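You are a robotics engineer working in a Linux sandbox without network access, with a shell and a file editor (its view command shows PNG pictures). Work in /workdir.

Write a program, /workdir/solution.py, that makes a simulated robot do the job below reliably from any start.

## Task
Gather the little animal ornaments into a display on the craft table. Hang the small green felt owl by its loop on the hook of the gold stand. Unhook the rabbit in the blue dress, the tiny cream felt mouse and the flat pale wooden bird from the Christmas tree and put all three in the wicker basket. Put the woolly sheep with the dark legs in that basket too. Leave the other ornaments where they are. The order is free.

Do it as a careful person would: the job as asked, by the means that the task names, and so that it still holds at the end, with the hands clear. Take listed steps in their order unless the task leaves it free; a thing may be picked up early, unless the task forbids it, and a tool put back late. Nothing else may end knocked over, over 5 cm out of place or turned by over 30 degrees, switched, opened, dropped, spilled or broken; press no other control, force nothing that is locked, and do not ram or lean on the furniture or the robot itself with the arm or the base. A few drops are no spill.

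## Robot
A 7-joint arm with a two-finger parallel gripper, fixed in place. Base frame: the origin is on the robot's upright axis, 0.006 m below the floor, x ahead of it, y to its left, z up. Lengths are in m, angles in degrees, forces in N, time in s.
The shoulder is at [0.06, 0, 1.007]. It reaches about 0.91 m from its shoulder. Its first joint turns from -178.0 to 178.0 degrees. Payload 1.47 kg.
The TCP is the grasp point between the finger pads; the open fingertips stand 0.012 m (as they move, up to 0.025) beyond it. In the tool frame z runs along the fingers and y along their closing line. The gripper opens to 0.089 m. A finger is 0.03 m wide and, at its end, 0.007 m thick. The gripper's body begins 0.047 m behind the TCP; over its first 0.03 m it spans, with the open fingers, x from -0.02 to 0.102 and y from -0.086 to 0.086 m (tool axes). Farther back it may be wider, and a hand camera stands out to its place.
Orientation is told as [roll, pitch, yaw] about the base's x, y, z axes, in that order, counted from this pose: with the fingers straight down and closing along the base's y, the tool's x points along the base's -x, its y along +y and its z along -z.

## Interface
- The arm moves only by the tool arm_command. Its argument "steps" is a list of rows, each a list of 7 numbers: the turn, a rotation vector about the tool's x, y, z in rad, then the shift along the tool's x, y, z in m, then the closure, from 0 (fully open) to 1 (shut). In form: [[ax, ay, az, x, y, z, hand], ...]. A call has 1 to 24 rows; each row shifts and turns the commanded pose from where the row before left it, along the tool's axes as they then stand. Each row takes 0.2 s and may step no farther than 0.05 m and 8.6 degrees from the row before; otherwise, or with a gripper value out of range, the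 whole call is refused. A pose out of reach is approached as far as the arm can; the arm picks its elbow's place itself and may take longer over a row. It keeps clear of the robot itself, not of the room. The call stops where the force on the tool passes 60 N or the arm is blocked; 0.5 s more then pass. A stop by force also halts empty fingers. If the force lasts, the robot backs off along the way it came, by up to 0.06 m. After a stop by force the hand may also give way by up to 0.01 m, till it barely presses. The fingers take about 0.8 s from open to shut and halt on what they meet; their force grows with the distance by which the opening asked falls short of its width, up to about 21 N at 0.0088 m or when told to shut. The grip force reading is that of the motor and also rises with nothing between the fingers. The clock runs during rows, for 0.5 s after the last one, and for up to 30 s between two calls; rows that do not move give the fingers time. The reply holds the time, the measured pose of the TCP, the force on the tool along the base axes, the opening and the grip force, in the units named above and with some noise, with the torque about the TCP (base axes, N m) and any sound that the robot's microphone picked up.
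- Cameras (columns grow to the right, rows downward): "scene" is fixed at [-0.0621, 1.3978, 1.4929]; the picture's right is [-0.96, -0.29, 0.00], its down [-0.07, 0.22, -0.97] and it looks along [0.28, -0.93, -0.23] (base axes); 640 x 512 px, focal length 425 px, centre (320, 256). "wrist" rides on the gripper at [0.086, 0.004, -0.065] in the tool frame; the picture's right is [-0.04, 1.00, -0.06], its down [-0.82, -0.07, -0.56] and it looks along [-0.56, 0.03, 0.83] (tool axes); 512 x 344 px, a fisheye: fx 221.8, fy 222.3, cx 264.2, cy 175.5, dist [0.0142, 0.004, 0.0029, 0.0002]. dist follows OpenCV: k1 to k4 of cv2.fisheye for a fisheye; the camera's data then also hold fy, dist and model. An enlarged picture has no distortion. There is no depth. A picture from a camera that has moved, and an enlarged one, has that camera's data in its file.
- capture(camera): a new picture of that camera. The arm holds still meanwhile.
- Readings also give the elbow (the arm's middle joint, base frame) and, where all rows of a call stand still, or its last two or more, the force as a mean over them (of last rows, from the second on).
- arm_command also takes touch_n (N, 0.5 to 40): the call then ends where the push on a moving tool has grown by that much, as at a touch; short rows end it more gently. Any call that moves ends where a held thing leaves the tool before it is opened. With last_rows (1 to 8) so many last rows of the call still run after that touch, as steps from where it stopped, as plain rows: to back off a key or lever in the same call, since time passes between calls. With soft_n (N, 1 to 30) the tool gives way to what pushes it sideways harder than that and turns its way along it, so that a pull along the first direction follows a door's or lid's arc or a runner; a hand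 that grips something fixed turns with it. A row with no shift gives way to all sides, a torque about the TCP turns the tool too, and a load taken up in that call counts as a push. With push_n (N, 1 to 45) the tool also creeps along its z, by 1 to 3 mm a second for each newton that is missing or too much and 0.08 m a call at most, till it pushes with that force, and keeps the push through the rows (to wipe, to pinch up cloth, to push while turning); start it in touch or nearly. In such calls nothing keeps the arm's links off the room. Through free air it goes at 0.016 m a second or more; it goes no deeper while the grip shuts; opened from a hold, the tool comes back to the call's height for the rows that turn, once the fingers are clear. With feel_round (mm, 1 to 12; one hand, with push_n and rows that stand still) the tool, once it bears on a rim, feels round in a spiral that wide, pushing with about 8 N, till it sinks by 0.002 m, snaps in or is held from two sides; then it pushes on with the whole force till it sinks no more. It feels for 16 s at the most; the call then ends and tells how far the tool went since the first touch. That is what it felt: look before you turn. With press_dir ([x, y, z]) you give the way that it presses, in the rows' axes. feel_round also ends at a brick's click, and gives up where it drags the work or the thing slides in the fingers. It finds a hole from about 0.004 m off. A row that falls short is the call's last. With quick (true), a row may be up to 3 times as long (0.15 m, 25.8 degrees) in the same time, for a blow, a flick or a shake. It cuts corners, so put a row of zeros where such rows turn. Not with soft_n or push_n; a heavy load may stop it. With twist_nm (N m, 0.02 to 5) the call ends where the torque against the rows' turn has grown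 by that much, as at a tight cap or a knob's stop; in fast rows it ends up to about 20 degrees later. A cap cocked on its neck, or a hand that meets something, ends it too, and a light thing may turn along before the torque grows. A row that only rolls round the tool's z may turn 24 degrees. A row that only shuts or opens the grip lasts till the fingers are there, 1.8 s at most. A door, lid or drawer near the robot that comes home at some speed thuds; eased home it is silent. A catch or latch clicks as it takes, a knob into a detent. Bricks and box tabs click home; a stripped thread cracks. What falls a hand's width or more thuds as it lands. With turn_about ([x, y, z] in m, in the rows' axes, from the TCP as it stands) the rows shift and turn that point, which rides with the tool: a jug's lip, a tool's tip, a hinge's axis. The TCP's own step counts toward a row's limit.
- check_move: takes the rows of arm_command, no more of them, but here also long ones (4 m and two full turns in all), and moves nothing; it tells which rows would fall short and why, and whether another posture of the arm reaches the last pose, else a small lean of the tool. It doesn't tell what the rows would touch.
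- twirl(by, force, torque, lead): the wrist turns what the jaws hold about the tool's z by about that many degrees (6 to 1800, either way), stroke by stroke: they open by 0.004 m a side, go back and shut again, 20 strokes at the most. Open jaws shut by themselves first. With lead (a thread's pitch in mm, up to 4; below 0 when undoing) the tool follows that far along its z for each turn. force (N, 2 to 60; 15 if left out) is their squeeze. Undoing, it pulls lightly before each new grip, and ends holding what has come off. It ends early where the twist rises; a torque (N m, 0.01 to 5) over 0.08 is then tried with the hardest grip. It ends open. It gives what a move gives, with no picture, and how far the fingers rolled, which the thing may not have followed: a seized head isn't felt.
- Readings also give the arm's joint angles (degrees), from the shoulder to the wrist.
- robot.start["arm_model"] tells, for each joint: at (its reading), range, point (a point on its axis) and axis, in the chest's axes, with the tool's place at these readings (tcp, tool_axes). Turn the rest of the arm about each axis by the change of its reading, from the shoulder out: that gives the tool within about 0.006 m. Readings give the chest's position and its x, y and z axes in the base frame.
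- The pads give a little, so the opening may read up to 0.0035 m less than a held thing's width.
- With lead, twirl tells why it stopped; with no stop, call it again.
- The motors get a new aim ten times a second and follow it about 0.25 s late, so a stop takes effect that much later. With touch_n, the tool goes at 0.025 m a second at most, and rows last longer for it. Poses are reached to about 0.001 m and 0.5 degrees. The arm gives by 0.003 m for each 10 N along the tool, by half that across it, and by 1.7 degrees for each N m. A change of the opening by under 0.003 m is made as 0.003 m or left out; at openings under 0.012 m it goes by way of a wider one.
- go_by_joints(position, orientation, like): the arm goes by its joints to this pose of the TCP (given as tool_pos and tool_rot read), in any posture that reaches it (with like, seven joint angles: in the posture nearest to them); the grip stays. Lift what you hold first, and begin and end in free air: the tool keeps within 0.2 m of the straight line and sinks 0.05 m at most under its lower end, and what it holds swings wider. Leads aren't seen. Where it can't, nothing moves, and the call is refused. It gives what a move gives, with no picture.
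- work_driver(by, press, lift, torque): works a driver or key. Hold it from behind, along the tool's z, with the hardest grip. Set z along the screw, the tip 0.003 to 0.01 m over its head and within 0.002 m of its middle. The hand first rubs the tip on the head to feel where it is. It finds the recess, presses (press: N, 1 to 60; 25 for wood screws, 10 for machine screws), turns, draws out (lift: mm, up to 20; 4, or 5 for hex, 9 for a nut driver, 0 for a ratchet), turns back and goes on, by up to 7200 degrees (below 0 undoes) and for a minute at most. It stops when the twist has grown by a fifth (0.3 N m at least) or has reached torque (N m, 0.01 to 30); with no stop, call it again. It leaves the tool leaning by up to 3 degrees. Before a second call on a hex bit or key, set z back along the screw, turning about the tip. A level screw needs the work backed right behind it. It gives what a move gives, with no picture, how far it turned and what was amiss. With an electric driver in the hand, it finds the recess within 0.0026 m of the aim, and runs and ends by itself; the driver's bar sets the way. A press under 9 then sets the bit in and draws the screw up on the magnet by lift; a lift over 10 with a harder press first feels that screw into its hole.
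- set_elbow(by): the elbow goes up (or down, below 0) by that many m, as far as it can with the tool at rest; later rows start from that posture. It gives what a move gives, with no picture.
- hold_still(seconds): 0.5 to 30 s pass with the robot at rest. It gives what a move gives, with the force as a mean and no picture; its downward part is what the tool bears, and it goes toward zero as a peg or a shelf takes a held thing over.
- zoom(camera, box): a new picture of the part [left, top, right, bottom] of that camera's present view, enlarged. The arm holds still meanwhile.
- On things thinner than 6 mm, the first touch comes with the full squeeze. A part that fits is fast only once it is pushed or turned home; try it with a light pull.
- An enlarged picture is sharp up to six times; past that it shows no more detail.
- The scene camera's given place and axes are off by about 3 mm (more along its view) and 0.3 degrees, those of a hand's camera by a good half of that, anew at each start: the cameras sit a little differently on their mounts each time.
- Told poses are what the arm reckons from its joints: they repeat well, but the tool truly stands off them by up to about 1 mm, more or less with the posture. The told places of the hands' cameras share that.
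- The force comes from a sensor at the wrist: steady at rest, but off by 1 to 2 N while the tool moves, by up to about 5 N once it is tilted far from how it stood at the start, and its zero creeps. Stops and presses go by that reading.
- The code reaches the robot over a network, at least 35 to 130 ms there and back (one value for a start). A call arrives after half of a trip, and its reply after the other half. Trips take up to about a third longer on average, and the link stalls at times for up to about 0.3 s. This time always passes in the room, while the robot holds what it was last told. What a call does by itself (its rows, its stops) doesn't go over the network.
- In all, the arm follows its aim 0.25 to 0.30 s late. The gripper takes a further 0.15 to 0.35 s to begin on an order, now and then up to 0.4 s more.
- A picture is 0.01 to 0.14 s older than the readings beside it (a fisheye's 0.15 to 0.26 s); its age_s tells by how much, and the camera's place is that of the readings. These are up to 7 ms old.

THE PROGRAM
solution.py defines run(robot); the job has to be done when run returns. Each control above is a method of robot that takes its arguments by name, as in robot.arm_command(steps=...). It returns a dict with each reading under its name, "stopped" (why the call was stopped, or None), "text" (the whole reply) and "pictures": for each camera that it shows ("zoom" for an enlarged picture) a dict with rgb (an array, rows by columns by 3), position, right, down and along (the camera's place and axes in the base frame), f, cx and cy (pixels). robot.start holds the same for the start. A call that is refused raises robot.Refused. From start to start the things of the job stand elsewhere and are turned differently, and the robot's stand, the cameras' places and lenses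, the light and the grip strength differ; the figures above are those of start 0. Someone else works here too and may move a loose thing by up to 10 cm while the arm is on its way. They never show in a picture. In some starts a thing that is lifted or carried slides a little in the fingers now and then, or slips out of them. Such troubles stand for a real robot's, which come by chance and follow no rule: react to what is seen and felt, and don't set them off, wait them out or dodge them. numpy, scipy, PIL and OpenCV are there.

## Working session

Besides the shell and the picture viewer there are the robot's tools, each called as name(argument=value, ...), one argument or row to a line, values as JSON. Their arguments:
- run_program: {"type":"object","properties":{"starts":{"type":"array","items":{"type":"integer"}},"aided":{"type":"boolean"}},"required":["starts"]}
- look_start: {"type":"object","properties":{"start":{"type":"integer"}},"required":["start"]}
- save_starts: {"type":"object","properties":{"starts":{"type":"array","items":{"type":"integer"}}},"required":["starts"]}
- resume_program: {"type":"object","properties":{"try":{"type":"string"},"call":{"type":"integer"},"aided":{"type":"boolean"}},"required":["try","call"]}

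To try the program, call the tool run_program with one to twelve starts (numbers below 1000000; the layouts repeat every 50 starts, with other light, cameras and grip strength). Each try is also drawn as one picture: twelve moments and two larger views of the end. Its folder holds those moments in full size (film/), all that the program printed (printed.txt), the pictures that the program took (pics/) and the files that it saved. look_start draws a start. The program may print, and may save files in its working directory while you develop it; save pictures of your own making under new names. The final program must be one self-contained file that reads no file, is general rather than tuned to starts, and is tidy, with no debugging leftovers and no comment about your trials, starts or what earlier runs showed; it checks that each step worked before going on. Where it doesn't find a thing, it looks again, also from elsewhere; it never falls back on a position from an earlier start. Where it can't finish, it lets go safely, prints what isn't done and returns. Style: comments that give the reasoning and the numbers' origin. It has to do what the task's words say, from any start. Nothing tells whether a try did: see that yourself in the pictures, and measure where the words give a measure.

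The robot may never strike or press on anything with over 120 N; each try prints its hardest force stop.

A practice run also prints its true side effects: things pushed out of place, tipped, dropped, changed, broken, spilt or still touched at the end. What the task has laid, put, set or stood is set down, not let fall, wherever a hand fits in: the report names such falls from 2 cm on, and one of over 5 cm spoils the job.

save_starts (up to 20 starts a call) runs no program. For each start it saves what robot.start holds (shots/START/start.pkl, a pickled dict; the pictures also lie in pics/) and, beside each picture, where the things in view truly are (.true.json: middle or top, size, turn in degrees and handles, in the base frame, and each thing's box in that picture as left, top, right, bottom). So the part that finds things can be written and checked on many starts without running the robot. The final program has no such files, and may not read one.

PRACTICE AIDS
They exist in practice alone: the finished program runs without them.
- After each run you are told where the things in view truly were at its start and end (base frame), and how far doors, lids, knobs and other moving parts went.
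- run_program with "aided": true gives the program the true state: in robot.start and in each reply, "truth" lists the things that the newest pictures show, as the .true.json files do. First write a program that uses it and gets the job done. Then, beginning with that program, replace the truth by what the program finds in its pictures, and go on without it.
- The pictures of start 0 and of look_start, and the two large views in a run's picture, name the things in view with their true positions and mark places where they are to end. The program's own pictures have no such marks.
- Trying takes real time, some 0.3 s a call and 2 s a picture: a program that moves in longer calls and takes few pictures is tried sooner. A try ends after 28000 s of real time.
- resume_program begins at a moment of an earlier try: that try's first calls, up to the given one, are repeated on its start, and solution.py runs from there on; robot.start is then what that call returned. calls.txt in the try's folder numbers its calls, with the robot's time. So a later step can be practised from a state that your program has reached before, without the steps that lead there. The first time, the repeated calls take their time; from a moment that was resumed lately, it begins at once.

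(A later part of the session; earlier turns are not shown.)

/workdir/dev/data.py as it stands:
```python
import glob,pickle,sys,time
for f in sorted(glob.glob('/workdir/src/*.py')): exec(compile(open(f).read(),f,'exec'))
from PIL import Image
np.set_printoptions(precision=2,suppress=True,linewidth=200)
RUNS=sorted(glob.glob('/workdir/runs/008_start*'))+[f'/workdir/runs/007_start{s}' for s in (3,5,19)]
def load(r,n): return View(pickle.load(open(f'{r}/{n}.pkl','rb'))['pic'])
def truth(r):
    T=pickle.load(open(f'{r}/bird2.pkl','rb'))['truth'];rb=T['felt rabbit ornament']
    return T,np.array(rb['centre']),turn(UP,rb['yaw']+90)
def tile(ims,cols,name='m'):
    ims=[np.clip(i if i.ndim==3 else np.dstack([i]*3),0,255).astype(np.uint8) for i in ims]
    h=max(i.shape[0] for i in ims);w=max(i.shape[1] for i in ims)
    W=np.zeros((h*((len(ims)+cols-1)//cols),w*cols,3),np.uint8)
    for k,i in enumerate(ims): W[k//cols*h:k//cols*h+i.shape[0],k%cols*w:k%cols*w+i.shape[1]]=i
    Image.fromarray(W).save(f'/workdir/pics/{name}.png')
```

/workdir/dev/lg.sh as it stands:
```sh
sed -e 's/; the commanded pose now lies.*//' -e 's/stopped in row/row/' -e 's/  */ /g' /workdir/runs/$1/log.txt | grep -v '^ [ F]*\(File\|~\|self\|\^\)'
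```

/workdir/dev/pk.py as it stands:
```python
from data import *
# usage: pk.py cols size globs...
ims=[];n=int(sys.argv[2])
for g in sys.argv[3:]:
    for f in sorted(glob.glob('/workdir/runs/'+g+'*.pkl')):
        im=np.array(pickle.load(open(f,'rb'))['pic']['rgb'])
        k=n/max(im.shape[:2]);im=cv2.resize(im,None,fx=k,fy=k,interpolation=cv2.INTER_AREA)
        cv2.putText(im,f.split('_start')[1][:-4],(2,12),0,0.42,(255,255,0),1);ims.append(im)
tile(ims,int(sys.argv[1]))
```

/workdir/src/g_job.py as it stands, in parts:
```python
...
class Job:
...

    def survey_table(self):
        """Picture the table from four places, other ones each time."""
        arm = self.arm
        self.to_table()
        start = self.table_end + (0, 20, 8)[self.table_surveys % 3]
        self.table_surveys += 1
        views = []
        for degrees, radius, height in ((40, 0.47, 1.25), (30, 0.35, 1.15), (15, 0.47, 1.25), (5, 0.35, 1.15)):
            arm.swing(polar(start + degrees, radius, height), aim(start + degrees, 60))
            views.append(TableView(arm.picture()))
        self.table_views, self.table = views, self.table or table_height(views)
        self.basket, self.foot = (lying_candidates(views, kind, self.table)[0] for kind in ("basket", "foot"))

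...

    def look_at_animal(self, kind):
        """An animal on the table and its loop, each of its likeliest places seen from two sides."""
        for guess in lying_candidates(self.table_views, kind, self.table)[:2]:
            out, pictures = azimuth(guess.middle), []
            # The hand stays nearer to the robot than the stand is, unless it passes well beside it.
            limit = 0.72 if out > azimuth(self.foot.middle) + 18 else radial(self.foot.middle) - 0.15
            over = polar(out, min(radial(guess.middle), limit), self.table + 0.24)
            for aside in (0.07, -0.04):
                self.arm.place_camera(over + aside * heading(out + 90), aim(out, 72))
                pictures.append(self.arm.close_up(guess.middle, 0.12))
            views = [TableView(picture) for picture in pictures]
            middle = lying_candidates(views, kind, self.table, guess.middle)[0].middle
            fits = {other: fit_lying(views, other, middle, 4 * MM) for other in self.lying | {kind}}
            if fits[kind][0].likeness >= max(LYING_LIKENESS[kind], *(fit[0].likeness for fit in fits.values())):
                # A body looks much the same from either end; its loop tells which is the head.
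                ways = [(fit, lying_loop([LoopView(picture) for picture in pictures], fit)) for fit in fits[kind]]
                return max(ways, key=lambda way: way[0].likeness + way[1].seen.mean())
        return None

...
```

run_program(
  starts=[107,116,111,117,118,119,102,103,105,108,110,112],
)

```text
start 107: the program ran to its end; ended at 387 s after 247 calls; force stops 0; side effects: none; picture: runs/031_start107/film.png
truly, at the start (base frame, m): felt owl ornament middle [0.386, 0.321, 0.778], turned 45.0 degrees; display stand hook top [0.494, 0.484, 1.067], turned -126.0 degrees; wooden bird ornament middle [0.522, -0.218, 1.395], turned -45.0 degrees; wicker basket middle [0.197, 0.449, 0.813], turned -47.0 degrees; felt rabbit ornament middle [0.58, -0.28, 1.594], turned -45.0 degrees; felt mouse ornament middle [0.557, -0.201, 1.522], turned -45.0 degrees; felt sheep ornament middle [0.32, 0.216, 0.777], turned 47.0 degrees; large lace bow middle [0.431, -0.32, 1.131], turned -45.0 degrees; teal paper honeycomb ball middle [0.686, 0.001, 1.307], turned -45.0 degrees; large ribbon bow middle [0.453, -0.399, 1.243], turned -45.0 degrees; pink paper honeycomb drop middle [0.491, -0.392, 1.068], turned -45.0 degrees
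truly, at the end (base frame, m): felt owl ornament middle [0.487, 0.49, 1.028], turned 175.0 degrees; display stand hook top [0.494, 0.485, 1.067], turned -127.0 degrees; wooden bird ornament middle [0.258, 0.394, 0.804], turned 147.0 degrees; wicker basket middle [0.201, 0.451, 0.813], turned -47.0 degrees; felt rabbit ornament middle [0.197, 0.433, 0.787], turned 24.0 degrees; felt mouse ornament middle [0.209, 0.485, 0.785], turned 105.0 degrees; felt sheep ornament middle [0.235, 0.465, 0.785], turned 130.0 degrees
truly, parts that move: green fold-out ornament cover turns from 0 (shut) to 355 (open) degrees: -0 at the start, -0 to -0 on the way, -0 at the end; right table drawer slides from 0 (shut) to 320 (open) mm: 0 at the start, 0 to 0 on the way, 0 at the end; brown fold-out ornament cover turns from 0 (shut) to 355 (open) degrees: 354.8 at the start, 354.8 to 354.8 on the way, 354.8 at the end
All five animals are in their places.

start 116: the program ran to its end; ended at 674 s after 422 calls; force stops 0; side effects: none; picture: runs/031_start116/film.png
truly, at the start (base frame, m): felt owl ornament middle [0.464, 0.419, 0.767], turned 44.0 degrees; display stand hook top [0.565, 0.597, 1.056], turned -142.0 degrees; wooden bird ornament middle [0.581, -0.125, 1.385], turned -47.0 degrees; wicker basket middle [0.226, 0.515, 0.803], turned 131.0 degrees; felt rabbit ornament middle [0.637, -0.189, 1.584], turned -47.0 degrees; felt mouse ornament middle [0.617, -0.109, 1.512], turned -47.0 degrees; felt sheep ornament middle [0.395, 0.316, 0.766], turned 45.0 degrees; large lace bow middle [0.486, -0.223, 1.12], turned -47.0 degrees; large ribbon bow middle [0.506, -0.303, 1.233], turned -47.0 degrees; pink paper honeycomb drop middle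 [0.544, -0.297, 1.058], turned -47.0 degrees; teal paper honeycomb ball middle [0.753, 0.089, 1.297], turned -47.0 degrees; knitted skate ornament middle [0.568, -0.354, 1.319], turned -47.0 degrees
truly, at the end (base frame, m): felt owl ornament middle [0.559, 0.603, 1.017], turned 164.0 degrees; display stand hook top [0.565, 0.597, 1.056], turned -142.0 degrees; wooden bird ornament middle [0.308, 0.479, 0.77], turned 140.0 degrees; wicker basket middle [0.227, 0.517, 0.803], turned 131.0 degrees; felt rabbit ornament middle [0.242, 0.508, 0.78], turned 86.0 degrees; felt mouse ornament middle [0.23, 0.548, 0.775], turned 86.0 degrees; felt sheep ornament middle [0.336, 0.382, 0.766], turned 151.0 degrees
truly, parts that move: green fold-out ornament cover turns from 0 (shut) to 355 (open) degrees: -0 at the start, -0 to -0 on the way, -0 at the end; brown fold-out ornament cover turns from 0 (shut) to 355 (open) degrees: 354.8 at the start, 354.8 to 354.8 on the way, 354.8 at the end; right table drawer slides from 0 (shut) to 320 (open) mm: 0 at the start, 0 to 0 on the way, 0 at the end
The sheep: it slipped from the fingers.
The sheep: it was not seen in the basket.
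The sheep: the sheep was not seen on the table.
The sheep: the sheep was not seen on the table.
The sheep: the sheep was not seen on the table.
The sheep: the sheep was not seen on the table.
Not done: the sheep.

start 111: the program ran to its end; ended at 388 s after 247 calls; force stops 0; side effects: none; picture: runs/031_start111/film.png
truly, at the start (base frame, m): felt owl ornament middle [0.392, 0.35, 0.78], turned 43.0 degrees; display stand hook top [0.502, 0.515, 1.069], turned -131.0 degrees; wicker basket middle [0.15, 0.535, 0.816], turned -47.0 degrees; felt rabbit ornament middle [0.54, -0.264, 1.596], turned -50.0 degrees; felt sheep ornament middle [0.318, 0.25, 0.779], turned 47.0 degrees; large lace bow middle [0.389, -0.292, 1.133], turned -50.0 degrees; teal paper honeycomb ball middle [0.668, 0.008, 1.309], turned -50.0 degrees; large ribbon bow middle [0.405, -0.373, 1.245], turned -50.0 degrees; pink paper honeycomb drop middle [0.443, -0.368, 1.07], turned -50.0 degrees
truly, at the end (base frame, m): felt owl ornament middle [0.494, 0.521, 1.03], turned 173.0 degrees; display stand hook top [0.501, 0.515, 1.069], turned -131.0 degrees; wooden bird ornament middle [0.185, 0.463, 0.791], turned 124.0 degrees; wicker basket middle [0.148, 0.534, 0.816], turned -46.0 degrees; felt rabbit ornament middle [0.152, 0.522, 0.793], turned 15.0 degrees; felt mouse ornament middle [0.201, 0.527, 0.787], turned 110.0 degrees; felt sheep ornament middle [0.145, 0.552, 0.786], turned -46.0 degrees
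truly, parts that move: green fold-out ornament cover turns from 0 (shut) to 355 (open) degrees: -0 at the start, -0 to -0 on the way, -0 at the end; brown fold-out ornament cover turns from 0 (shut) to 355 (open) degrees: 354.8 at the start, 354.8 to 354.8 on the way, 354.8 at the end
All five animals are in their places.

start 117: the program ran to its end; ended at 440 s after 265 calls; force stops 0; side effects: none; picture: runs/031_start117/film.png
truly, at the start (base frame, m): felt owl ornament middle [0.561, 0.003, 0.778], turned 0.0 degrees; display stand hook top [0.765, 0.052, 1.067], turned -163.0 degrees; wicker basket middle [0.503, 0.251, 0.812], turned -85.0 degrees; felt rabbit ornament middle [0.266, -0.555, 1.595], turned -91.0 degrees; felt mouse ornament middle [0.307, -0.484, 1.523], turned -91.0 degrees; felt sheep ornament middle [0.44, -0.023, 0.777], turned 3.0 degrees
truly, at the end (base frame, m): felt owl ornament middle [0.763, 0.057, 1.028], turned 139.0 degrees; display stand hook top [0.765, 0.052, 1.067], turned -163.0 degrees; wooden bird ornament middle [0.519, 0.166, 0.805], turned 132.0 degrees; wicker basket middle [0.508, 0.253, 0.812], turned -87.0 degrees; felt rabbit ornament middle [0.504, 0.305, 0.809], turned -85.0 degrees; felt mouse ornament middle [0.541, 0.212, 0.785], turned 68.0 degrees; felt sheep ornament middle [0.542, 0.255, 0.785], turned 99.0 degrees
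truly, parts that move: green fold-out ornament cover turns from 0 (shut) to 355 (open) degrees: -0 at the start, -0 to -0 on the way, -0 at the end
All five animals are in their places.

start 118: the program ran to its end; ended at 381 s after 247 calls; force stops 0; side effects: none; picture: runs/031_start118/film.png
truly, at the start (base frame, m): felt owl ornament middle [0.398, 0.332, 0.772], turned 42.0 degrees; display stand hook top [0.553, 0.486, 1.061], turned -148.0 degrees; wooden bird ornament middle [0.5, -0.215, 1.39], turned -49.0 degrees; wicker basket middle [0.216, 0.457, 0.808], turned -32.0 degrees; felt rabbit ornament middle [0.555, -0.281, 1.589], turned -49.0 degrees; felt mouse ornament middle [0.537, -0.2, 1.517], turned -49.0 degrees; felt sheep ornament middle [0.326, 0.231, 0.771], turned 44.0 degrees; large lace bow middle [0.403, -0.311, 1.125], turned -49.0 degrees; teal paper honeycomb ball middle [0.678, -0.007, 1.302], turned -49.0 degrees; large ribbon bow middle [0.421, -0.392, 1.238], turned -49.0 degrees; pink paper honeycomb drop middle [0.459, -0.387, 1.063], turned -49.0 degrees
truly, at the end (base frame, m): felt owl ornament middle [0.56, 0.475, 1.021], turned 143.0 degrees; display stand hook top [0.553, 0.486, 1.061], turned -148.0 degrees; wooden bird ornament middle [0.305, 0.444, 0.775], turned 146.0 degrees; wicker basket middle [0.217, 0.459, 0.808], turned -31.0 degrees; felt rabbit ornament middle [0.223, 0.447, 0.791], turned -133.0 degrees; felt mouse ornament middle [0.269, 0.473, 0.78], turned 103.0 degrees; felt sheep ornament middle [0.227, 0.494, 0.779], turned 163.0 degrees
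truly, parts that move: green fold-out ornament cover turns from 0 (shut) to 355 (open) degrees: -0 at the start, -0 to -0 on the way, -0 at the end
All five animals are in their places.

start 119: the program ran to its end; ended at 429 s after 254 calls; force stops 0; side effects: none; picture: runs/031_start119/film.png
truly, at the start (base frame, m): felt owl ornament middle [0.334, 0.381, 0.778], turned 46.0 degrees; display stand hook top [0.444, 0.563, 1.067], turned -120.0 degrees; wooden bird ornament middle [0.476, -0.156, 1.396], turned -45.0 degrees; wicker basket middle [0.019, 0.642, 0.812], turned 55.0 degrees; felt rabbit ornament middle [0.535, -0.218, 1.595], turned -45.0 degrees; felt mouse ornament middle [0.512, -0.139, 1.522], turned -45.0 degrees; felt sheep ornament middle [0.27, 0.276, 0.777], turned 49.0 degrees; large lace bow middle [0.386, -0.259, 1.131], turned -45.0 degrees; teal paper honeycomb ball middle [0.638, 0.065, 1.308], turned -45.0 degrees; large ribbon bow middle [0.41, -0.338, 1.244], turned -45.0 degrees; pink paper honeycomb drop middle [0.447, -0.33, 1.069], turned -45.0 degrees; bauble middle [0.648, 0.227, 1.048], turned -45.0 degrees
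truly, at the end (base frame, m): felt owl ornament middle [0.435, 0.569, 1.028], turned -179.0 degrees; display stand hook top [0.444, 0.563, 1.067], turned -120.0 degrees; wooden bird ornament middle [-0.02, 0.578, 0.806], turned 57.0 degrees; wicker basket middle [0.018, 0.642, 0.812], turned 54.0 degrees; felt rabbit ornament middle [-0.018, 0.601, 0.805], turned 87.0 degrees; felt mouse ornament middle [0.024, 0.693, 0.785], turned -148.0 degrees; felt sheep ornament middle [0.006, 0.631, 0.785], turned 62.0 degrees
truly, parts that move: green fold-out ornament cover turns from 0 (shut) to 355 (open) degrees: -0 at the start, -0 to -0 on the way, -0 at the end; brown fold-out ornament cover turns from 0 (shut) to 355 (open) degrees: 354.8 at the start, 354.8 to 354.8 on the way, 354.8 at the end
All five animals are in their places.

start 102: the program ran to its end; ended at 691 s after 425 calls; force stops 0; side effects: none; picture: runs/031_start102/film.png
truly, at the start (base frame, m): felt owl ornament middle [0.392, 0.319, 0.782], turned 47.0 degrees; display stand hook top [0.502, 0.495, 1.071], turned -152.0 degrees; wicker basket middle [0.162, 0.462, 0.817], turned -10.0 degrees; felt rabbit ornament middle [0.591, -0.28, 1.598], turned -45.0 degrees; felt mouse ornament middle [0.568, -0.202, 1.526], turned -45.0 degrees; felt sheep ornament middle [0.321, 0.209, 0.781], turned 51.0 degrees; large lace bow middle [0.442, -0.322, 1.135], turned -45.0 degrees; teal paper honeycomb ball middle [0.695, 0.002, 1.311], turned -45.0 degrees; large ribbon bow middle [0.465, -0.401, 1.247], turned -45.0 degrees; pink paper honeycomb drop middle [0.503, -0.393, 1.072], turned -45.0 degrees
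truly, at the end (base frame, m): felt owl ornament middle [0.295, 0.37, 0.782], turned -38.0 degrees; display stand hook top [0.502, 0.495, 1.071], turned -152.0 degrees; wooden bird ornament middle [0.128, 0.498, 0.799], turned -154.0 degrees; wicker basket middle [0.161, 0.475, 0.817], turned -12.0 degrees; felt rabbit ornament middle [0.184, 0.464, 0.809], turned 105.0 degrees; felt mouse ornament middle [0.205, 0.488, 0.789], turned 131.0 degrees; felt sheep ornament middle [0.168, 0.511, 0.789], turned 168.0 degrees
truly, parts that move: green fold-out ornament cover turns from 0 (shut) to 355 (open) degrees: -0 at the start, -0 to -0 on the way, -0 at the end
The owl: it slipped from the fingers.
The owl: the owl was not seen on the table.
The owl: the owl was not seen on the table.
The owl: the owl was not seen on the table.
The owl: the owl was not seen on the table.
Not done: the owl.

start 103: the program ran to its end; ended at 398 s after 247 calls; force stops 0; side effects: none; picture: runs/031_start103/film.png
truly, at the start (base frame, m): felt owl ornament middle [0.527, 0.017, 0.773], turned 3.0 degrees; display stand hook top [0.719, 0.054, 1.061], turned -158.0 degrees; wooden bird ornament middle [0.265, -0.476, 1.39], turned -87.0 degrees; wicker basket middle [0.461, 0.336, 0.807], turned -65.0 degrees; felt rabbit ornament middle [0.268, -0.561, 1.589], turned -87.0 degrees; felt mouse ornament middle [0.303, -0.487, 1.517], turned -87.0 degrees; felt sheep ornament middle [0.404, -0.018, 0.771], turned 5.0 degrees
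truly, at the end (base frame, m): felt owl ornament middle [0.715, 0.063, 1.022], turned 132.0 degrees; display stand hook top [0.719, 0.054, 1.061], turned -158.0 degrees; wooden bird ornament middle [0.529, 0.282, 0.775], turned 119.0 degrees; wicker basket middle [0.463, 0.338, 0.807], turned -64.0 degrees; felt rabbit ornament middle [0.469, 0.328, 0.791], turned -155.0 degrees; felt mouse ornament middle [0.517, 0.313, 0.779], turned 100.0 degrees; felt sheep ornament middle [0.482, 0.359, 0.779], turned 119.0 degrees
truly, parts that move: green fold-out ornament cover turns from 0 (shut) to 355 (open) degrees: -0 at the start, -0 to -0 on the way, -0 at the end; brown fold-out ornament cover turns from 0 (shut) to 355 (open) degrees: 354.8 at the start, 354.8 to 354.8 on the way, 354.8 at the end
All five animals are in their places.

start 105: the program ran to its end; ended at 503 s after 300 calls; force stops 0; side effects: none; picture: runs/031_start105/film.png
truly, at the start (base frame, m): felt owl ornament middle [0.528, -0.006, 0.78], turned -1.0 degrees; display stand hook top [0.76, 0.032, 1.069], turned 161.0 degrees; wooden bird ornament middle [0.232, -0.477, 1.397], turned -92.0 degrees; wicker basket middle [0.487, 0.367, 0.813], turned -86.0 degrees; felt rabbit ornament middle [0.227, -0.562, 1.596], turned -92.0 degrees; felt mouse ornament middle [0.269, -0.491, 1.524], turned -92.0 degrees; felt sheep ornament middle [0.407, -0.032, 0.779], turned 2.0 degrees
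truly, at the end (base frame, m): felt owl ornament middle [0.762, 0.04, 1.029], turned 99.0 degrees; display stand hook top [0.76, 0.032, 1.069], turned 161.0 degrees; wooden bird ornament middle [0.501, 0.275, 0.805], turned 83.0 degrees; wicker basket middle [0.494, 0.351, 0.813], turned -87.0 degrees; felt rabbit ornament middle [0.488, 0.407, 0.811], turned -87.0 degrees; felt mouse ornament middle [0.525, 0.313, 0.787], turned 61.0 degrees; felt sheep ornament middle [0.526, 0.359, 0.786], turned 100.0 degrees
truly, parts that move: green fold-out ornament cover turns from 0 (shut) to 355 (open) degrees: -0 at the start, -0 to -0 on the way, -0 at the end; right table drawer slides from 0 (shut) to 320 (open) mm: 0 at the start, 0 to 0 on the way, 0 at the end; brown fold-out ornament cover turns from 0 (shut) to 355 (open) degrees: 354.8 at the start, 354.8 to 354.8 on the way, 354.8 at the end
The sheep: it slipped from the fingers.
The sheep: it was not seen in the basket.
All five animals are in their places.

start 108: the program ran to its end; ended at 473 s after 297 calls; force stops 0; side effects: none; picture: runs/031_start108/film.png
truly, at the start (base frame, m): felt owl ornament middle [0.613, 0.08, 0.768], turned 3.0 degrees; display stand hook top [0.816, 0.112, 1.057], turned -165.0 degrees; wooden bird ornament middle [0.35, -0.41, 1.386], turned -88.0 degrees; wicker basket middle [0.503, 0.284, 0.804], turned -98.0 degrees; felt rabbit ornament middle [0.351, -0.495, 1.585], turned -88.0 degrees; felt mouse ornament middle [0.387, -0.422, 1.513], turned -88.0 degrees; felt sheep ornament middle [0.494, 0.046, 0.768], turned 5.0 degrees; large lace bow middle [0.214, -0.424, 1.122], turned -88.0 degrees; teal paper honeycomb ball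 middle [0.619, -0.359, 1.298], turned -88.0 degrees
truly, at the end (base frame, m): felt owl ornament middle [0.813, 0.118, 1.018], turned 137.0 degrees; display stand hook top [0.815, 0.112, 1.057], turned -164.0 degrees; wooden bird ornament middle [0.491, 0.211, 0.796], turned 86.0 degrees; wicker basket middle [0.507, 0.283, 0.804], turned -96.0 degrees; felt rabbit ornament middle [0.501, 0.242, 0.817], turned -100.0 degrees; felt mouse ornament middle [0.54, 0.254, 0.776], turned -102.0 degrees; felt sheep ornament middle [0.539, 0.301, 0.776], turned 85.0 degrees
truly, parts that move: green fold-out ornament cover turns from 0 (shut) to 355 (open) degrees: -0 at the start, -0 to -0 on the way, -0 at the end
The rabbit: the arm fell short of a pose.
On the way back: the arm fell short of a pose.
All five animals are in their places.

start 110: the program ran to its end; ended at 464 s after 282 calls; force stops 0; side effects: none; picture: runs/031_start110/film.png
truly, at the start (base frame, m): felt owl ornament middle [0.41, 0.587, 0.781], turned 50.0 degrees; display stand hook top [0.491, 0.744, 1.069], turned -114.0 degrees; wooden bird ornament middle [0.592, 0.059, 1.398], turned -40.0 degrees; wicker basket middle [0.181, 0.68, 0.816], turned -14.0 degrees; felt rabbit ornament middle [0.656, 0.003, 1.597], turned -40.0 degrees; felt mouse ornament middle [0.626, 0.079, 1.525], turned -40.0 degrees; felt sheep ornament middle [0.352, 0.473, 0.779], turned 52.0 degrees; large lace bow middle [0.511, -0.051, 1.133], turned -40.0 degrees; large ribbon bow middle [0.54, -0.128, 1.246], turned -40.0 degrees; pink paper honeycomb drop middle [0.577, -0.117, 1.071], turned -40.0 degrees; knitted skate ornament middle [0.608, -0.17, 1.332], turned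 -40.0 degrees; white paper honeycomb drop middle [0.569, -0.229, 1.056], turned -40.0 degrees; large bead garland middle [0.733, -0.123, 1.23]
truly, at the end (base frame, m): felt owl ornament middle [0.481, 0.747, 1.03], turned -177.0 degrees; display stand hook top [0.491, 0.744, 1.069], turned -114.0 degrees; wooden bird ornament middle [0.251, 0.625, 0.783], turned 168.0 degrees; wicker basket middle [0.181, 0.68, 0.816], turned -14.0 degrees; felt rabbit ornament middle [0.165, 0.682, 0.799], turned -125.0 degrees; felt mouse ornament middle [0.17, 0.712, 0.788], turned 154.0 degrees; felt sheep ornament middle [0.205, 0.712, 0.787], turned 165.0 degrees
truly, parts that move: right table drawer slides from 0 (shut) to 320 (open) mm: 0 at the start, 0 to 0 on the way, 0 at the end; green fold-out ornament cover turns from 0 (shut) to 355 (open) degrees: -0 at the start, -0 to -0 on the way, -0 at the end
The rabbit: the arm fell short of a pose.
All five animals are in their places.

start 112: the program ran to its end; ended at 511 s after 302 calls; force stops 0; side effects: none; picture: runs/031_start112/film.png
truly, at the start (base frame, m): felt owl ornament middle [0.508, 0.414, 0.775], turned 39.0 degrees; display stand hook top [0.63, 0.553, 1.064], turned -129.0 degrees; wicker basket middle [0.245, 0.644, 0.809], turned -39.0 degrees; felt rabbit ornament middle [0.634, -0.205, 1.592], turned -52.0 degrees; felt mouse ornament middle [0.621, -0.124, 1.52], turned -52.0 degrees; felt sheep ornament middle [0.431, 0.317, 0.774], turned 41.0 degrees; large lace bow middle [0.481, -0.228, 1.128], turned -52.0 degrees; large ribbon bow middle [0.495, -0.309, 1.241], turned -52.0 degrees; pink paper honeycomb drop middle [0.533, -0.306, 1.066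], turned -52.0 degrees; knitted skate ornament middle [0.553, -0.364, 1.327], turned -52.0 degrees
truly, at the end (base frame, m): felt owl ornament middle [0.623, 0.559, 1.025], turned -11.0 degrees; display stand hook top [0.63, 0.553, 1.064], turned -129.0 degrees; wooden bird ornament middle [0.315, 0.585, 0.802], turned 142.0 degrees; wicker basket middle [0.257, 0.643, 0.809], turned -40.0 degrees; felt rabbit ornament middle [0.217, 0.679, 0.798], turned -45.0 degrees; felt mouse ornament middle [0.314, 0.631, 0.782], turned 129.0 degrees; felt sheep ornament middle [0.257, 0.657, 0.782], turned -36.0 degrees
truly, parts that move: green fold-out ornament cover turns from 0 (shut) to 355 (open) degrees: -0 at the start, -0 to -0 on the way, -0 at the end; right table drawer slides from 0 (shut) to 320 (open) mm: 0 at the start, 0 to 0 on the way, 0 at the end; brown fold-out ornament cover turns from 0 (shut) to 355 (open) degrees: 354.8 at the start, 354.8 to 354.8 on the way, 354.8 at the end
The owl: it slipped from the fingers.
All five animals are in their places.
```

```bash
cd /workdir; sh dev/lg.sh 031_start116 | grep -A62 -B4 -m1 "slipped" | cut -c1-170 | sed 's/ origin=.*//'; echo; sh dev/lg.sh 031_start102 | grep -A60 -B4 -m1 "slipped" | cut -c1-170| sed 's/ origin=.*//'; ls runs/031_start116 runs/031_start102 | grep "animal\|survey_table" | tr '\n' ' ' | sed 's/_w.pkl//g; s/survey_table/S/g; s/look_at_animal/A/g'
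```

```text
31 take:741 t52 [0.39 0.327 0.783] [ 55 17 -10 130 4 34 -93] [-2.8 -2.7 6.9] 0.027 24.3
32 pick_up:1083 t53 [0.39 0.328 0.821] [ 55 12 -10 129 3 40 -92] [-0.1 -0.3 -0.2] 0.027 24.2
33 pick_up:1083 t55 [0.389 0.327 0.894] [ 54 4 -10 125 1 51 -90] [ 0. -0.3 -0.2] 0.027 23.8
34 lay_in_basket:1093 t57 [0.343 0.405 0.911] [ 59 2 -5 127 5 41 -48] [ 0.1 -0.2 0.3] 0.0011 1.7 heard: thud row 5: the held thing left the tool; the commanded pose is no
PRINT The sheep: it slipped from the fingers.
35 lay_in_basket:1093 t59 [0.24 0.513 0.938] [ 70 4 3 125 -24 32 49] [-0.4 0.1 0.5] 0.0 21.1
36 lay_in_basket:1095 t62 [0.239 0.512 0.886] [ 70 9 2 128 -29 25 54] [-0.4 -0.1 0.2] 0.0 21.4
37 lay_in_basket:1097 t67 [0.24 0.513 0.79 ] [ 75 22 -5 127 -44 13 69] [0.1 0.2 0.6] 0.0 20.8 row 22: TOUCH
38 lay_in_basket:1107 t68 [0.239 0.513 0.79 ] [ 75 22 -5 127 -44 13 69] [0.5 0.7 2.8] 0.0201 0.1
39 lay_in_basket:1107 t70 [0.24 0.513 0.79 ] [ 74 22 -4 127 -43 14 68] [-0.3 -0.2 0.5] 0.0407 0.1
40 lay_in_basket:1107 t72 [0.24 0.513 0.79 ] [ 74 22 -4 127 -43 14 68] [-0.1 0.1 0.2] 0.0608 0.1
41 lay_in_basket:1108 t74 [0.238 0.511 0.887] [ 69 9 3 128 -29 25 54] [ 0. -0.1 -0.2] 0.0608 0.0
42 lay_in_basket:1108 t76 [0.241 0.513 0.938] [ 68 4 5 125 -23 32 48] [-0.3 -0.2 0.3] 0.0608 0.0
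43 lay_in_basket:1109 t78 [0.24 0.513 0.938] [ 68 4 5 125 -24 32 48] [ 0. -0.1 0.1] 0.0 19.0
44 look_at_basket:1009 t80 [0.182 0.489 1.014] [ 64 -2 0 118 38 60 -31] [-0.3 -0.4 0.3] 0.0885 0.0
 FIT Lying basket/1 likeness=0.58 middle=[0.222 0.515 0.842] yaw=313.66
 FIT Lying basket/1 likeness=0.58 middle=[0.221 0.516 0.842] yaw=311.75
PRINT taken 0 0 0
PRINT The sheep: it was not seen in the basket.
46 to_table:938 t82 [0.247 0.376 1.22 ] [ 59 -4 4 79 0 105 0] [-0.1 -0.4 0.2] 0.0885 0.0
47 straighten:757 t83 [0.247 0.376 1.22 ] [ 59 -4 4 79 0 105 0] [-0.1 -0.1 0. ] 0.0885 0.0
48 to_table:938 t84 [0.247 0.376 1.22 ] [ 59 -4 4 79 0 105 0] [-0.1 -0.1 0.1] 0.0885 0.0
49 straighten:757 t84 [0.247 0.376 1.22 ] [ 59 -4 4 79 0 105 0] [-0.3 -0.2 0.3] 0.0885 0.1
50 survey_table:970 t87 [-0.01 0.464 1.25 ] [ 75 -20 18 101 9 69 -6] [-0.2 0.2 0.6] 0.0885 0.0
52 survey_table:970 t89 [0.069 0.35 1.149] [ 74 -48 8 137 12 61 -10] [-0.4 0.2 0.3] 0.0885 0.1
54 survey_table:970 t91 [0.194 0.451 1.25 ] [ 63 -19 8 101 4 69 -3] [-0.1 0. 0.6] 0.0885 0.1
56 survey_table:970 t92 [0.215 0.314 1.149] [ 60 -48 2 137 3 60 -2] [-0.8 -0.3 0.5] 0.0885 0.1
 FIT Lying basket/4 likeness=0.52 middle=[0.225 0.507 0.851] yaw=131.28
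 FIT Lying basket/4 likeness=0.51 middle=[0.225 0.508 0.854] yaw=307.36
 FIT Lying foot/4 likeness=0.8 middle=[0.581 0.55 0.767] yaw=505.44
 FIT Lying foot/4 likeness=0.77 middle=[0.591 0.558 0.764] yaw=173.13
58 look_at_basket:1009 t99 [0.182 0.482 1.013] [ 75 -4 -11 120 37 60 -30] [-0.9 -0.1 0. ] 0.0885 0.0
 FIT Lying basket/1 likeness=0.6 middle=[0.223 0.516 0.842] yaw=314.01
 FIT Lying basket/1 likeness=0.37 middle=[0.202 0.548 0.842] yaw=223.59
 FIT Lying sheep/4 likeness=0.46 middle=[0.454 0.434 0.764] yaw=34.85
 FIT Lying sheep/4 likeness=0.31 middle=[0.351 0.787 0.767] yaw=118.94
60 look_at_animal:993 t103 [0.363 0.436 0.903] [ 69 6 -14 128 -2 29 9] [-0.3 0.5 0.1] 0.0885 0.2
62 look_at_animal:993 t104 [0.444 0.361 0.903] [ 60 5 -17 129 5 29 -9] [-0.2 0.3 0.3] 0.0885 0.1
 FIT Lying sheep/2 likeness=0.47 middle=[0.453 0.43 0.767] yaw=43.13
 FIT Lying sheep/2 likeness=0.18 middle=[0.505 0.466 0.762] yaw=12.58
 FIT Lying fit:owl/2 likeness=0.71 middle=[0.454 0.432 0.771] yaw=309.26
 FIT Lying fit:sheep/2 likeness=0.47 middle=[0.454 0.429 0.771] yaw=42.27
64 look_at_animal:993 t108 [0.227 0.642 0.903] [83 29 -9 95 4 38 4] [ 0.2 -0.5 0. ] 0.0885 0.1
66 look_at_animal:993 t110 [0.324 0.606 0.901] [72 28 -7 96 8 38 -8] [0. 0. 0.4] 0.0885 0.1
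 FIT Lying sheep/2 likeness=0.36 middle=[0.358 0.8 0.755] yaw=112.43
 FIT Lying sheep/2 likeness=0.19 middle=[0.215 0.729 0.763] yaw=35.25
 FIT Lying fit:owl/2 likeness=0.48 middle=[0.362 0.803 0.756] yaw=69.08
 FIT Lying fit:sheep/2 likeness=0.36 middle=[0.357 0.801 0.754] yaw=112.77
68 to_table:938 t114 [0.247 0.377 1.221] [ 71 -4 -6 78 -1 105 0] [-0.3 0. -0.4] 0.0885 0.1
69 straighten:757 t116 [0.247 0.377 1.221] [ 71 -4 -6 78 -1 105 0] [-0.2 0.1 0.1] 0.0885 0.1
70 survey_table:970 t118 [0.088 0.469 1.249] [ 78 -19 6 101 3 68 -2] [-0.3 0.1 0.1] 0.0885 0.1
72 survey_table:970 t119 [0.14 0.341 1.15 ] [ 75 -48 1 137 1 60 -1] [-0.4 -0.1 0.3] 0.0885 0.0
74 survey_table:970 t122 [0.283 0.413 1.25 ] [ 68 -20 -5 101 -2 68 2] [-0.5 0. 0.1] 0.0885 0.0
76 survey_table:970 t124 [0.278 0.274 1.15 ] [ 61 -48 -6 137 -8 61 6] [-0.2 0.2 0.2] 0.0885 0.1
 FIT Lying basket/4 likeness=0.53 middle=[0.223 0.507 0.857] yaw=132.32
 FIT Lying basket/4 likeness=0.38 middle=[0.226 0.453 0.849] yaw=220.75
 FIT Lying foot/4 likeness=0.83 middle=[0.585 0.555 0.769] yaw=498.51
 FIT Lying foot/4 likeness=0.79 middle=[0.592 0.557 0.766] yaw=175.17
 FIT Lying sheep/4 likeness=0.48 middle=[0.448 0.435 0.768] yaw=34.74
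 FIT Lying sheep/4 likeness=0.3 middle=[-0.106 0.78 0.771] yaw=449.22
78 look_at_animal:993 t133 [0.356 0.437 0.902] [ 62 5 -6 129 -4 28 11] [-0.4 -0.2 -0.1] 0.0885 0.1
80 look_at_animal:993 t135 [0.439 0.363 0.902] [ 53 5 -10 129 4 29 -8] [0.1 0. 0.2] 0.0885 0.0
 FIT Lying sheep/2 likeness=0.46 middle=[0.45 0.431 0.766] yaw=43.9
 FIT Lying sheep/2 likeness=0.18 middle=[0.505 0.46 0.762] yaw=15.63
 FIT Lying fit:owl/2 likeness=0.71 middle=[0.451 0.433 0.769] yaw=308.85
 FIT Lying fit:sheep/2 likeness=0.47 middle=[0.45 0.43 0.77] yaw=45.28
82 look_at_animal:993 t141 [-0.145 0.628 0.902] [ 99 29 12 95 -12 39 14] [-0.4 0.2 0. ] 0.0885 0.0

227 take:741 t371 [0.38 0.335 0.795] [ 17 17 29 130 -14 36 104] [-0.4 -0.5 0.2] 0.0165 27.8
228 pick_up:1083 t373 [0.379 0.336 0.843] [ 16 10 31 128 -8 43 100] [-0.5 -0.3 -0.3] 0.0207 9.9
229 pick_up:1083 t374 [0.379 0.335 0.912] [ 14 3 32 124 -2 54 96] [-0.3 -0.6 -0.5] 0.0165 27.2
230 hang_owl:1262 t376 [0.373 0.348 0.919] [ 15 0 34 126 -3 50 62] [-1.2 -0.5 0. ] 0.0 21.0 heard: thud row 5: the held thing left the tool; the commanded pose is now the
PRINT The owl: it slipped from the fingers.
231 to_table:938 t379 [0.258 0.37 1.22 ] [ 25 -5 34 79 3 105 -2] [ 0.1 -0.3 -0.3] 0.0 20.3
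232 straighten:757 t380 [0.258 0.371 1.22 ] [ 53 -4 8 78 1 105 0] [-0.1 -0.6 -0.3] 0.0 20.5
233 set_down:1126 t382 [0.257 0.37 1.22 ] [ 60 -31 2 115 1 65 -1] [-1.1 0. 0.1] 0.0 20.2
235 set_down:1128 t387 [-0.079 0.661 0.94 ] [ 94 47 15 54 -11 80 -86] [-0.4 -0.3 -0.5] 0.0 20.1
236 set_down:1130 t393 [-0.079 0.66 0.822] [ 93 51 15 67 -13 64 -84] [-0.2 -0.5 -0.3] 0.0 20.2
237 set_down:1130 t395 [-0.08 0.66 0.793] [ 93 53 15 67 -14 61 -84] [ 0. -0.4 0.1] 0.0 20.2 row 8: TOUCH
238 set_down:1131 t397 [-0.08 0.66 0.794] [ 93 53 15 67 -14 61 -83] [-0.2 -0.7 1.7] 0.0201 0.0
239 set_down:1131 t399 [-0.08 0.66 0.793] [ 93 53 15 68 -14 61 -83] [-0.3 -0.5 -0.3] 0.0396 0.1
240 set_down:1131 t400 [-0.08 0.66 0.793] [ 93 53 15 68 -14 61 -83] [-0.2 -0.4 -0.4] 0.0597 0.0
241 to_table:933 t404 [-0.078 0.661 0.939] [ 93 47 17 54 -12 80 -85] [-0.3 -0.3 -0.7] 0.0597 0.1
242 to_table:938 t408 [0.259 0.369 1.22 ] [ 64 -4 -2 79 0 105 0] [-0.2 -0.3 -1. ] 0.06 0.1
243 straighten:757 t409 [0.259 0.369 1.22 ] [ 64 -4 -2 79 0 105 0] [-0.3 -0.4 -0.3] 0.06 0.0
244 to_table:938 t410 [0.258 0.37 1.22 ] [ 64 -4 -2 79 0 105 0] [-0.2 -0.2 -0.4] 0.06 0.0
245 straighten:757 t410 [0.258 0.37 1.22 ] [ 64 -4 -2 79 0 105 0] [-0.3 -0.4 -0.5] 0.06 0.0
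246 survey_table:970 t413 [0.003 0.467 1.25 ] [ 76 -20 16 101 8 69 -6] [-0.5 0. 0.1] 0.06 0.0
248 survey_table:970 t414 [0.08 0.349 1.15 ] [ 73 -48 8 137 11 61 -9] [-0.8 0.1 0.5] 0.06 0.0
250 survey_table:970 t416 [0.206 0.447 1.249] [ 62 -19 7 101 4 68 -3] [-0.9 0.1 0. ] 0.0597 0.0
252 survey_table:970 t418 [0.224 0.308 1.15 ] [ 59 -48 2 137 2 61 -2] [-1.1 -0.1 -0.1] 0.06 0.0
 FIT Lying basket/4 likeness=0.7 middle=[0.159 0.477 0.861] yaw=168.28
 FIT Lying basket/4 likeness=0.34 middle=[0.047 0.838 0.867] yaw=489.2
 FIT Lying foot/4 likeness=0.81 middle=[0.516 0.457 0.784] yaw=218.69
 FIT Lying foot/4 likeness=0.8 middle=[0.515 0.46 0.782] yaw=292.21
254 look_at_stand:1026 t424 [0.405 0.28 1.13 ] [ 52 -39 -13 147 1 22 -12] [-1.8 0.6 0.5] 0.0597 0.1
256 look_at_stand:1026 t426 [0.34 0.344 1.18 ] [ 41 -40 10 139 -5 31 15] [-1.4 0.6 0.3] 0.0597 0.0
258 look_at_stand:1026 t427 [0.274 0.408 1.129] [ 28 -38 36 139 -10 31 42] [-1.3 0.4 -0.1] 0.0597 0.1
 FIT Stand score=0.91 foot=[0.521 0.459 0.773] yaw=118.39 out=[-0.475 0.88 0. ] tip=[0.485 0.526 1.079] bend=[0.49 0.517 1.071]
PRINT scene [ 0. -0.005 0.009] 0.8295843601226807
 FIT Lying owl/4 likeness=0.33 middle=[-0.244 0.711 0.789] yaw=309.95
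 FIT Lying owl/4 likeness=0.18 middle=[-0.281 0.757 0.792] yaw=411.8
261 look_at_animal:993 t434 [-0.259 0.581 0.922] [ 76 42 58 91 -49 53 34] [-0.7 0.1 0.2] 0.0888 0.0
263 look_at_animal:993 t435 [-0.157 0.625 0.919] [ 64 43 60 92 -47 51 22] [-0.1 0. -0.3] 0.0888 0.0
 FIT Lying owl/2 likeness=0.16 middle=[-0.208 0.814 0.795] yaw=310.09
 FIT Lying owl/2 likeness=0.14 middle=[-0.172 0.755 0.768] yaw=493.35
 FIT Lying fit:owl/2 likeness=0.16 middle=[-0.207 0.815 0.794] yaw=309.99
265 look_at_animal:993 t437 [-0.27 0.574 0.92 ] [ 76 43 59 91 -49 53 34] [-0.2 -0.3 -0.3] 0.0888 0.0
267 look_at_animal:993 t439 [-0.168 0.62 0.92 ] [ 64 44 61 91 -48 53 23] [-0.3 -0.1 -0.4] 0.0888 0.1
 FIT Lying owl/2 likeness=0.23 middle=[-0.237 0.794 0.773] yaw=313.92
 FIT Lying owl/2 likeness=0.14 middle=[-0.189 0.819 0.773] yaw=305.52
 FIT Lying fit:owl/2 likeness=0.23 middle=[-0.239 0.797 0.773] yaw=312.98
269 to_table:938 t443 [0.258 0.369 1.218] [-30 19 111 78 -18 108 15] [-0.3 -0.4 -0.4] 0.0888 0.1
270 straighten:757 t446 [0.258 0.369 1.219] [ 56 -4 6 79 1 105 0] [-0.3 -0.4 -0.5] 0.0888 0.1
271 survey_table:970 t448 [0.102 0.468 1.25 ] [ 69 -20 12 101 6 68 -4] [-1. 0.1 0.1] 0.0888 0.2
273 survey_table:970 t450 [0.151 0.338 1.149] [ 66 -48 5 137 7 61 -6] [-1.4 -0.6 -0.4] 0.0888 0.2
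275 survey_table:970 t452 [0.296 0.408 1.25 ] [ 56 -19 3 101 2 68 -1] [-1.1 0. -0.1] 0.0888 0.0
277 survey_table:970 t454 [0.286 0.267 1.15 ] [ 52 -48 -1 137 -2 60 1] [-1.3 -0.1 -0.2] 0.0888 0.1
 FIT Lying basket/4 likeness=0.71 middle=[0.158 0.477 0.864] yaw=168.02
 FIT Lying basket/4 likeness=0.68 middle=[0.158 0.477 0.853] yaw=170.99
 FIT Lying foot/4 likeness=0.82 middle=[0.518 0.456 0.788] yaw=123.17
 FIT Lying foot/4 likeness=0.8 middle=[0.519 0.46 0.779] yaw=298.42
 FIT Lying owl/4 likeness=0.23 middle=[-0.21 0.933 0.779] yaw=483.94
 FIT Lying owl/4 likeness=0.22 middle=[-0.192 0.91 0.798] yaw=127.34
279 look_at_animal:993 t465 [-0.184 0.616 0.92 ] [ 90 30 26 93 -21 43 19] [-0.4 0.1 -0.2] 0.0888 0.1
281 look_at_animal:993 t466 [-0.08 0.645 0.92 ] [ 79 30 27 94 -17 42 6] [-1.2 -0.1 -0.1] 0.0888 0.1
 FIT Lying owl/2 likeness=0.2 middle=[-0.235 0.795 0.767] yaw=315.22
 FIT Lying owl/2 likeness=0.16 middle=[-0.192 0.81 0.797] yaw=138.7
 FIT Lying fit:owl/2 likeness=0.2 middle=[-0.235 0.794 0.771] yaw=124.98
283 look_at_animal:993 t468 [-0.178 0.619 0.92 ] [ 90 30 26 93 -22 43 19] [-1.2 -0.5 -0.3] 0.0888 0.1
285 look_at_animal:993 t470 [-0.074 0.647 0.921] [ 79 30 27 94 -18 42 7] [-0.3 0. -0.2] 0.0888 0.0
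 FIT Lying owl/2 likeness=0.18 middle=[-0.236 0.791 0.772] yaw=310.76
 FIT Lying owl/2 likeness=0.14 middle=[-0.193 0.813 0.79 ] yaw=501.79
012_S 014_S 016_S 018_S 022_A 024_A 218_A 220_A 247_S 249_S 251_S 253_S 262_A 264_A 266_A 268_A 272_S 274_S 276_S 278_S 280_A 282_A 284_A 286_A 292_S 294_S 296_S 298_S 307_A 309_A 311_A 313_A 317_S 319_S 321_S 323_S 325_A 327_A 329_A 331_A 337_S 339_S 341_S 343_S 352_A 354_A 356_A 358_A 362_S 364_S 366_S 368_S 370_A 372_A 374_A 376_A 382_S 384_S 386_S 388_S 397_A 399_A 401_A 403_A 407_S 409_S 411_S 413_S 415_A 417_A 419_A 421_A 012_S 014_S 016_S 018_S 022_A 024_A 051_S 053_S 055_S 057_S 061_A 063_A 065_A 067_A 071_S 073_S 075_S 077_S 079_A 081_A 083_A 085_A 091_S 093_S 095_S 097_S 101_A 103_A 105_A 107_A 111_S 113_S 115_S 117_S 119_A 121_A 123_A 125_A 131_S 133_S 135_S 137_S 141_A 143_A 145_A 147_A 151_S 153_S 155_S 157_S 159_A 161_A 163_A 165_A 171_S 173_S 175_S 177_S 181_A 183_A 185_A 187_A 191_S 193_S 195_S 197_S 199_A 201_A 203_A 205_A 260_S 262_S 264_S 266_S 386_A 388_A 
```

```bash
cd /workdir/dev; python3 pk.py 4 500 '031_start116/05*survey_table' '031_start116/07*survey_table' '031_start102/2[45]*survey_table' '031_start102/27*survey_table'
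```

```text
(no output)
```

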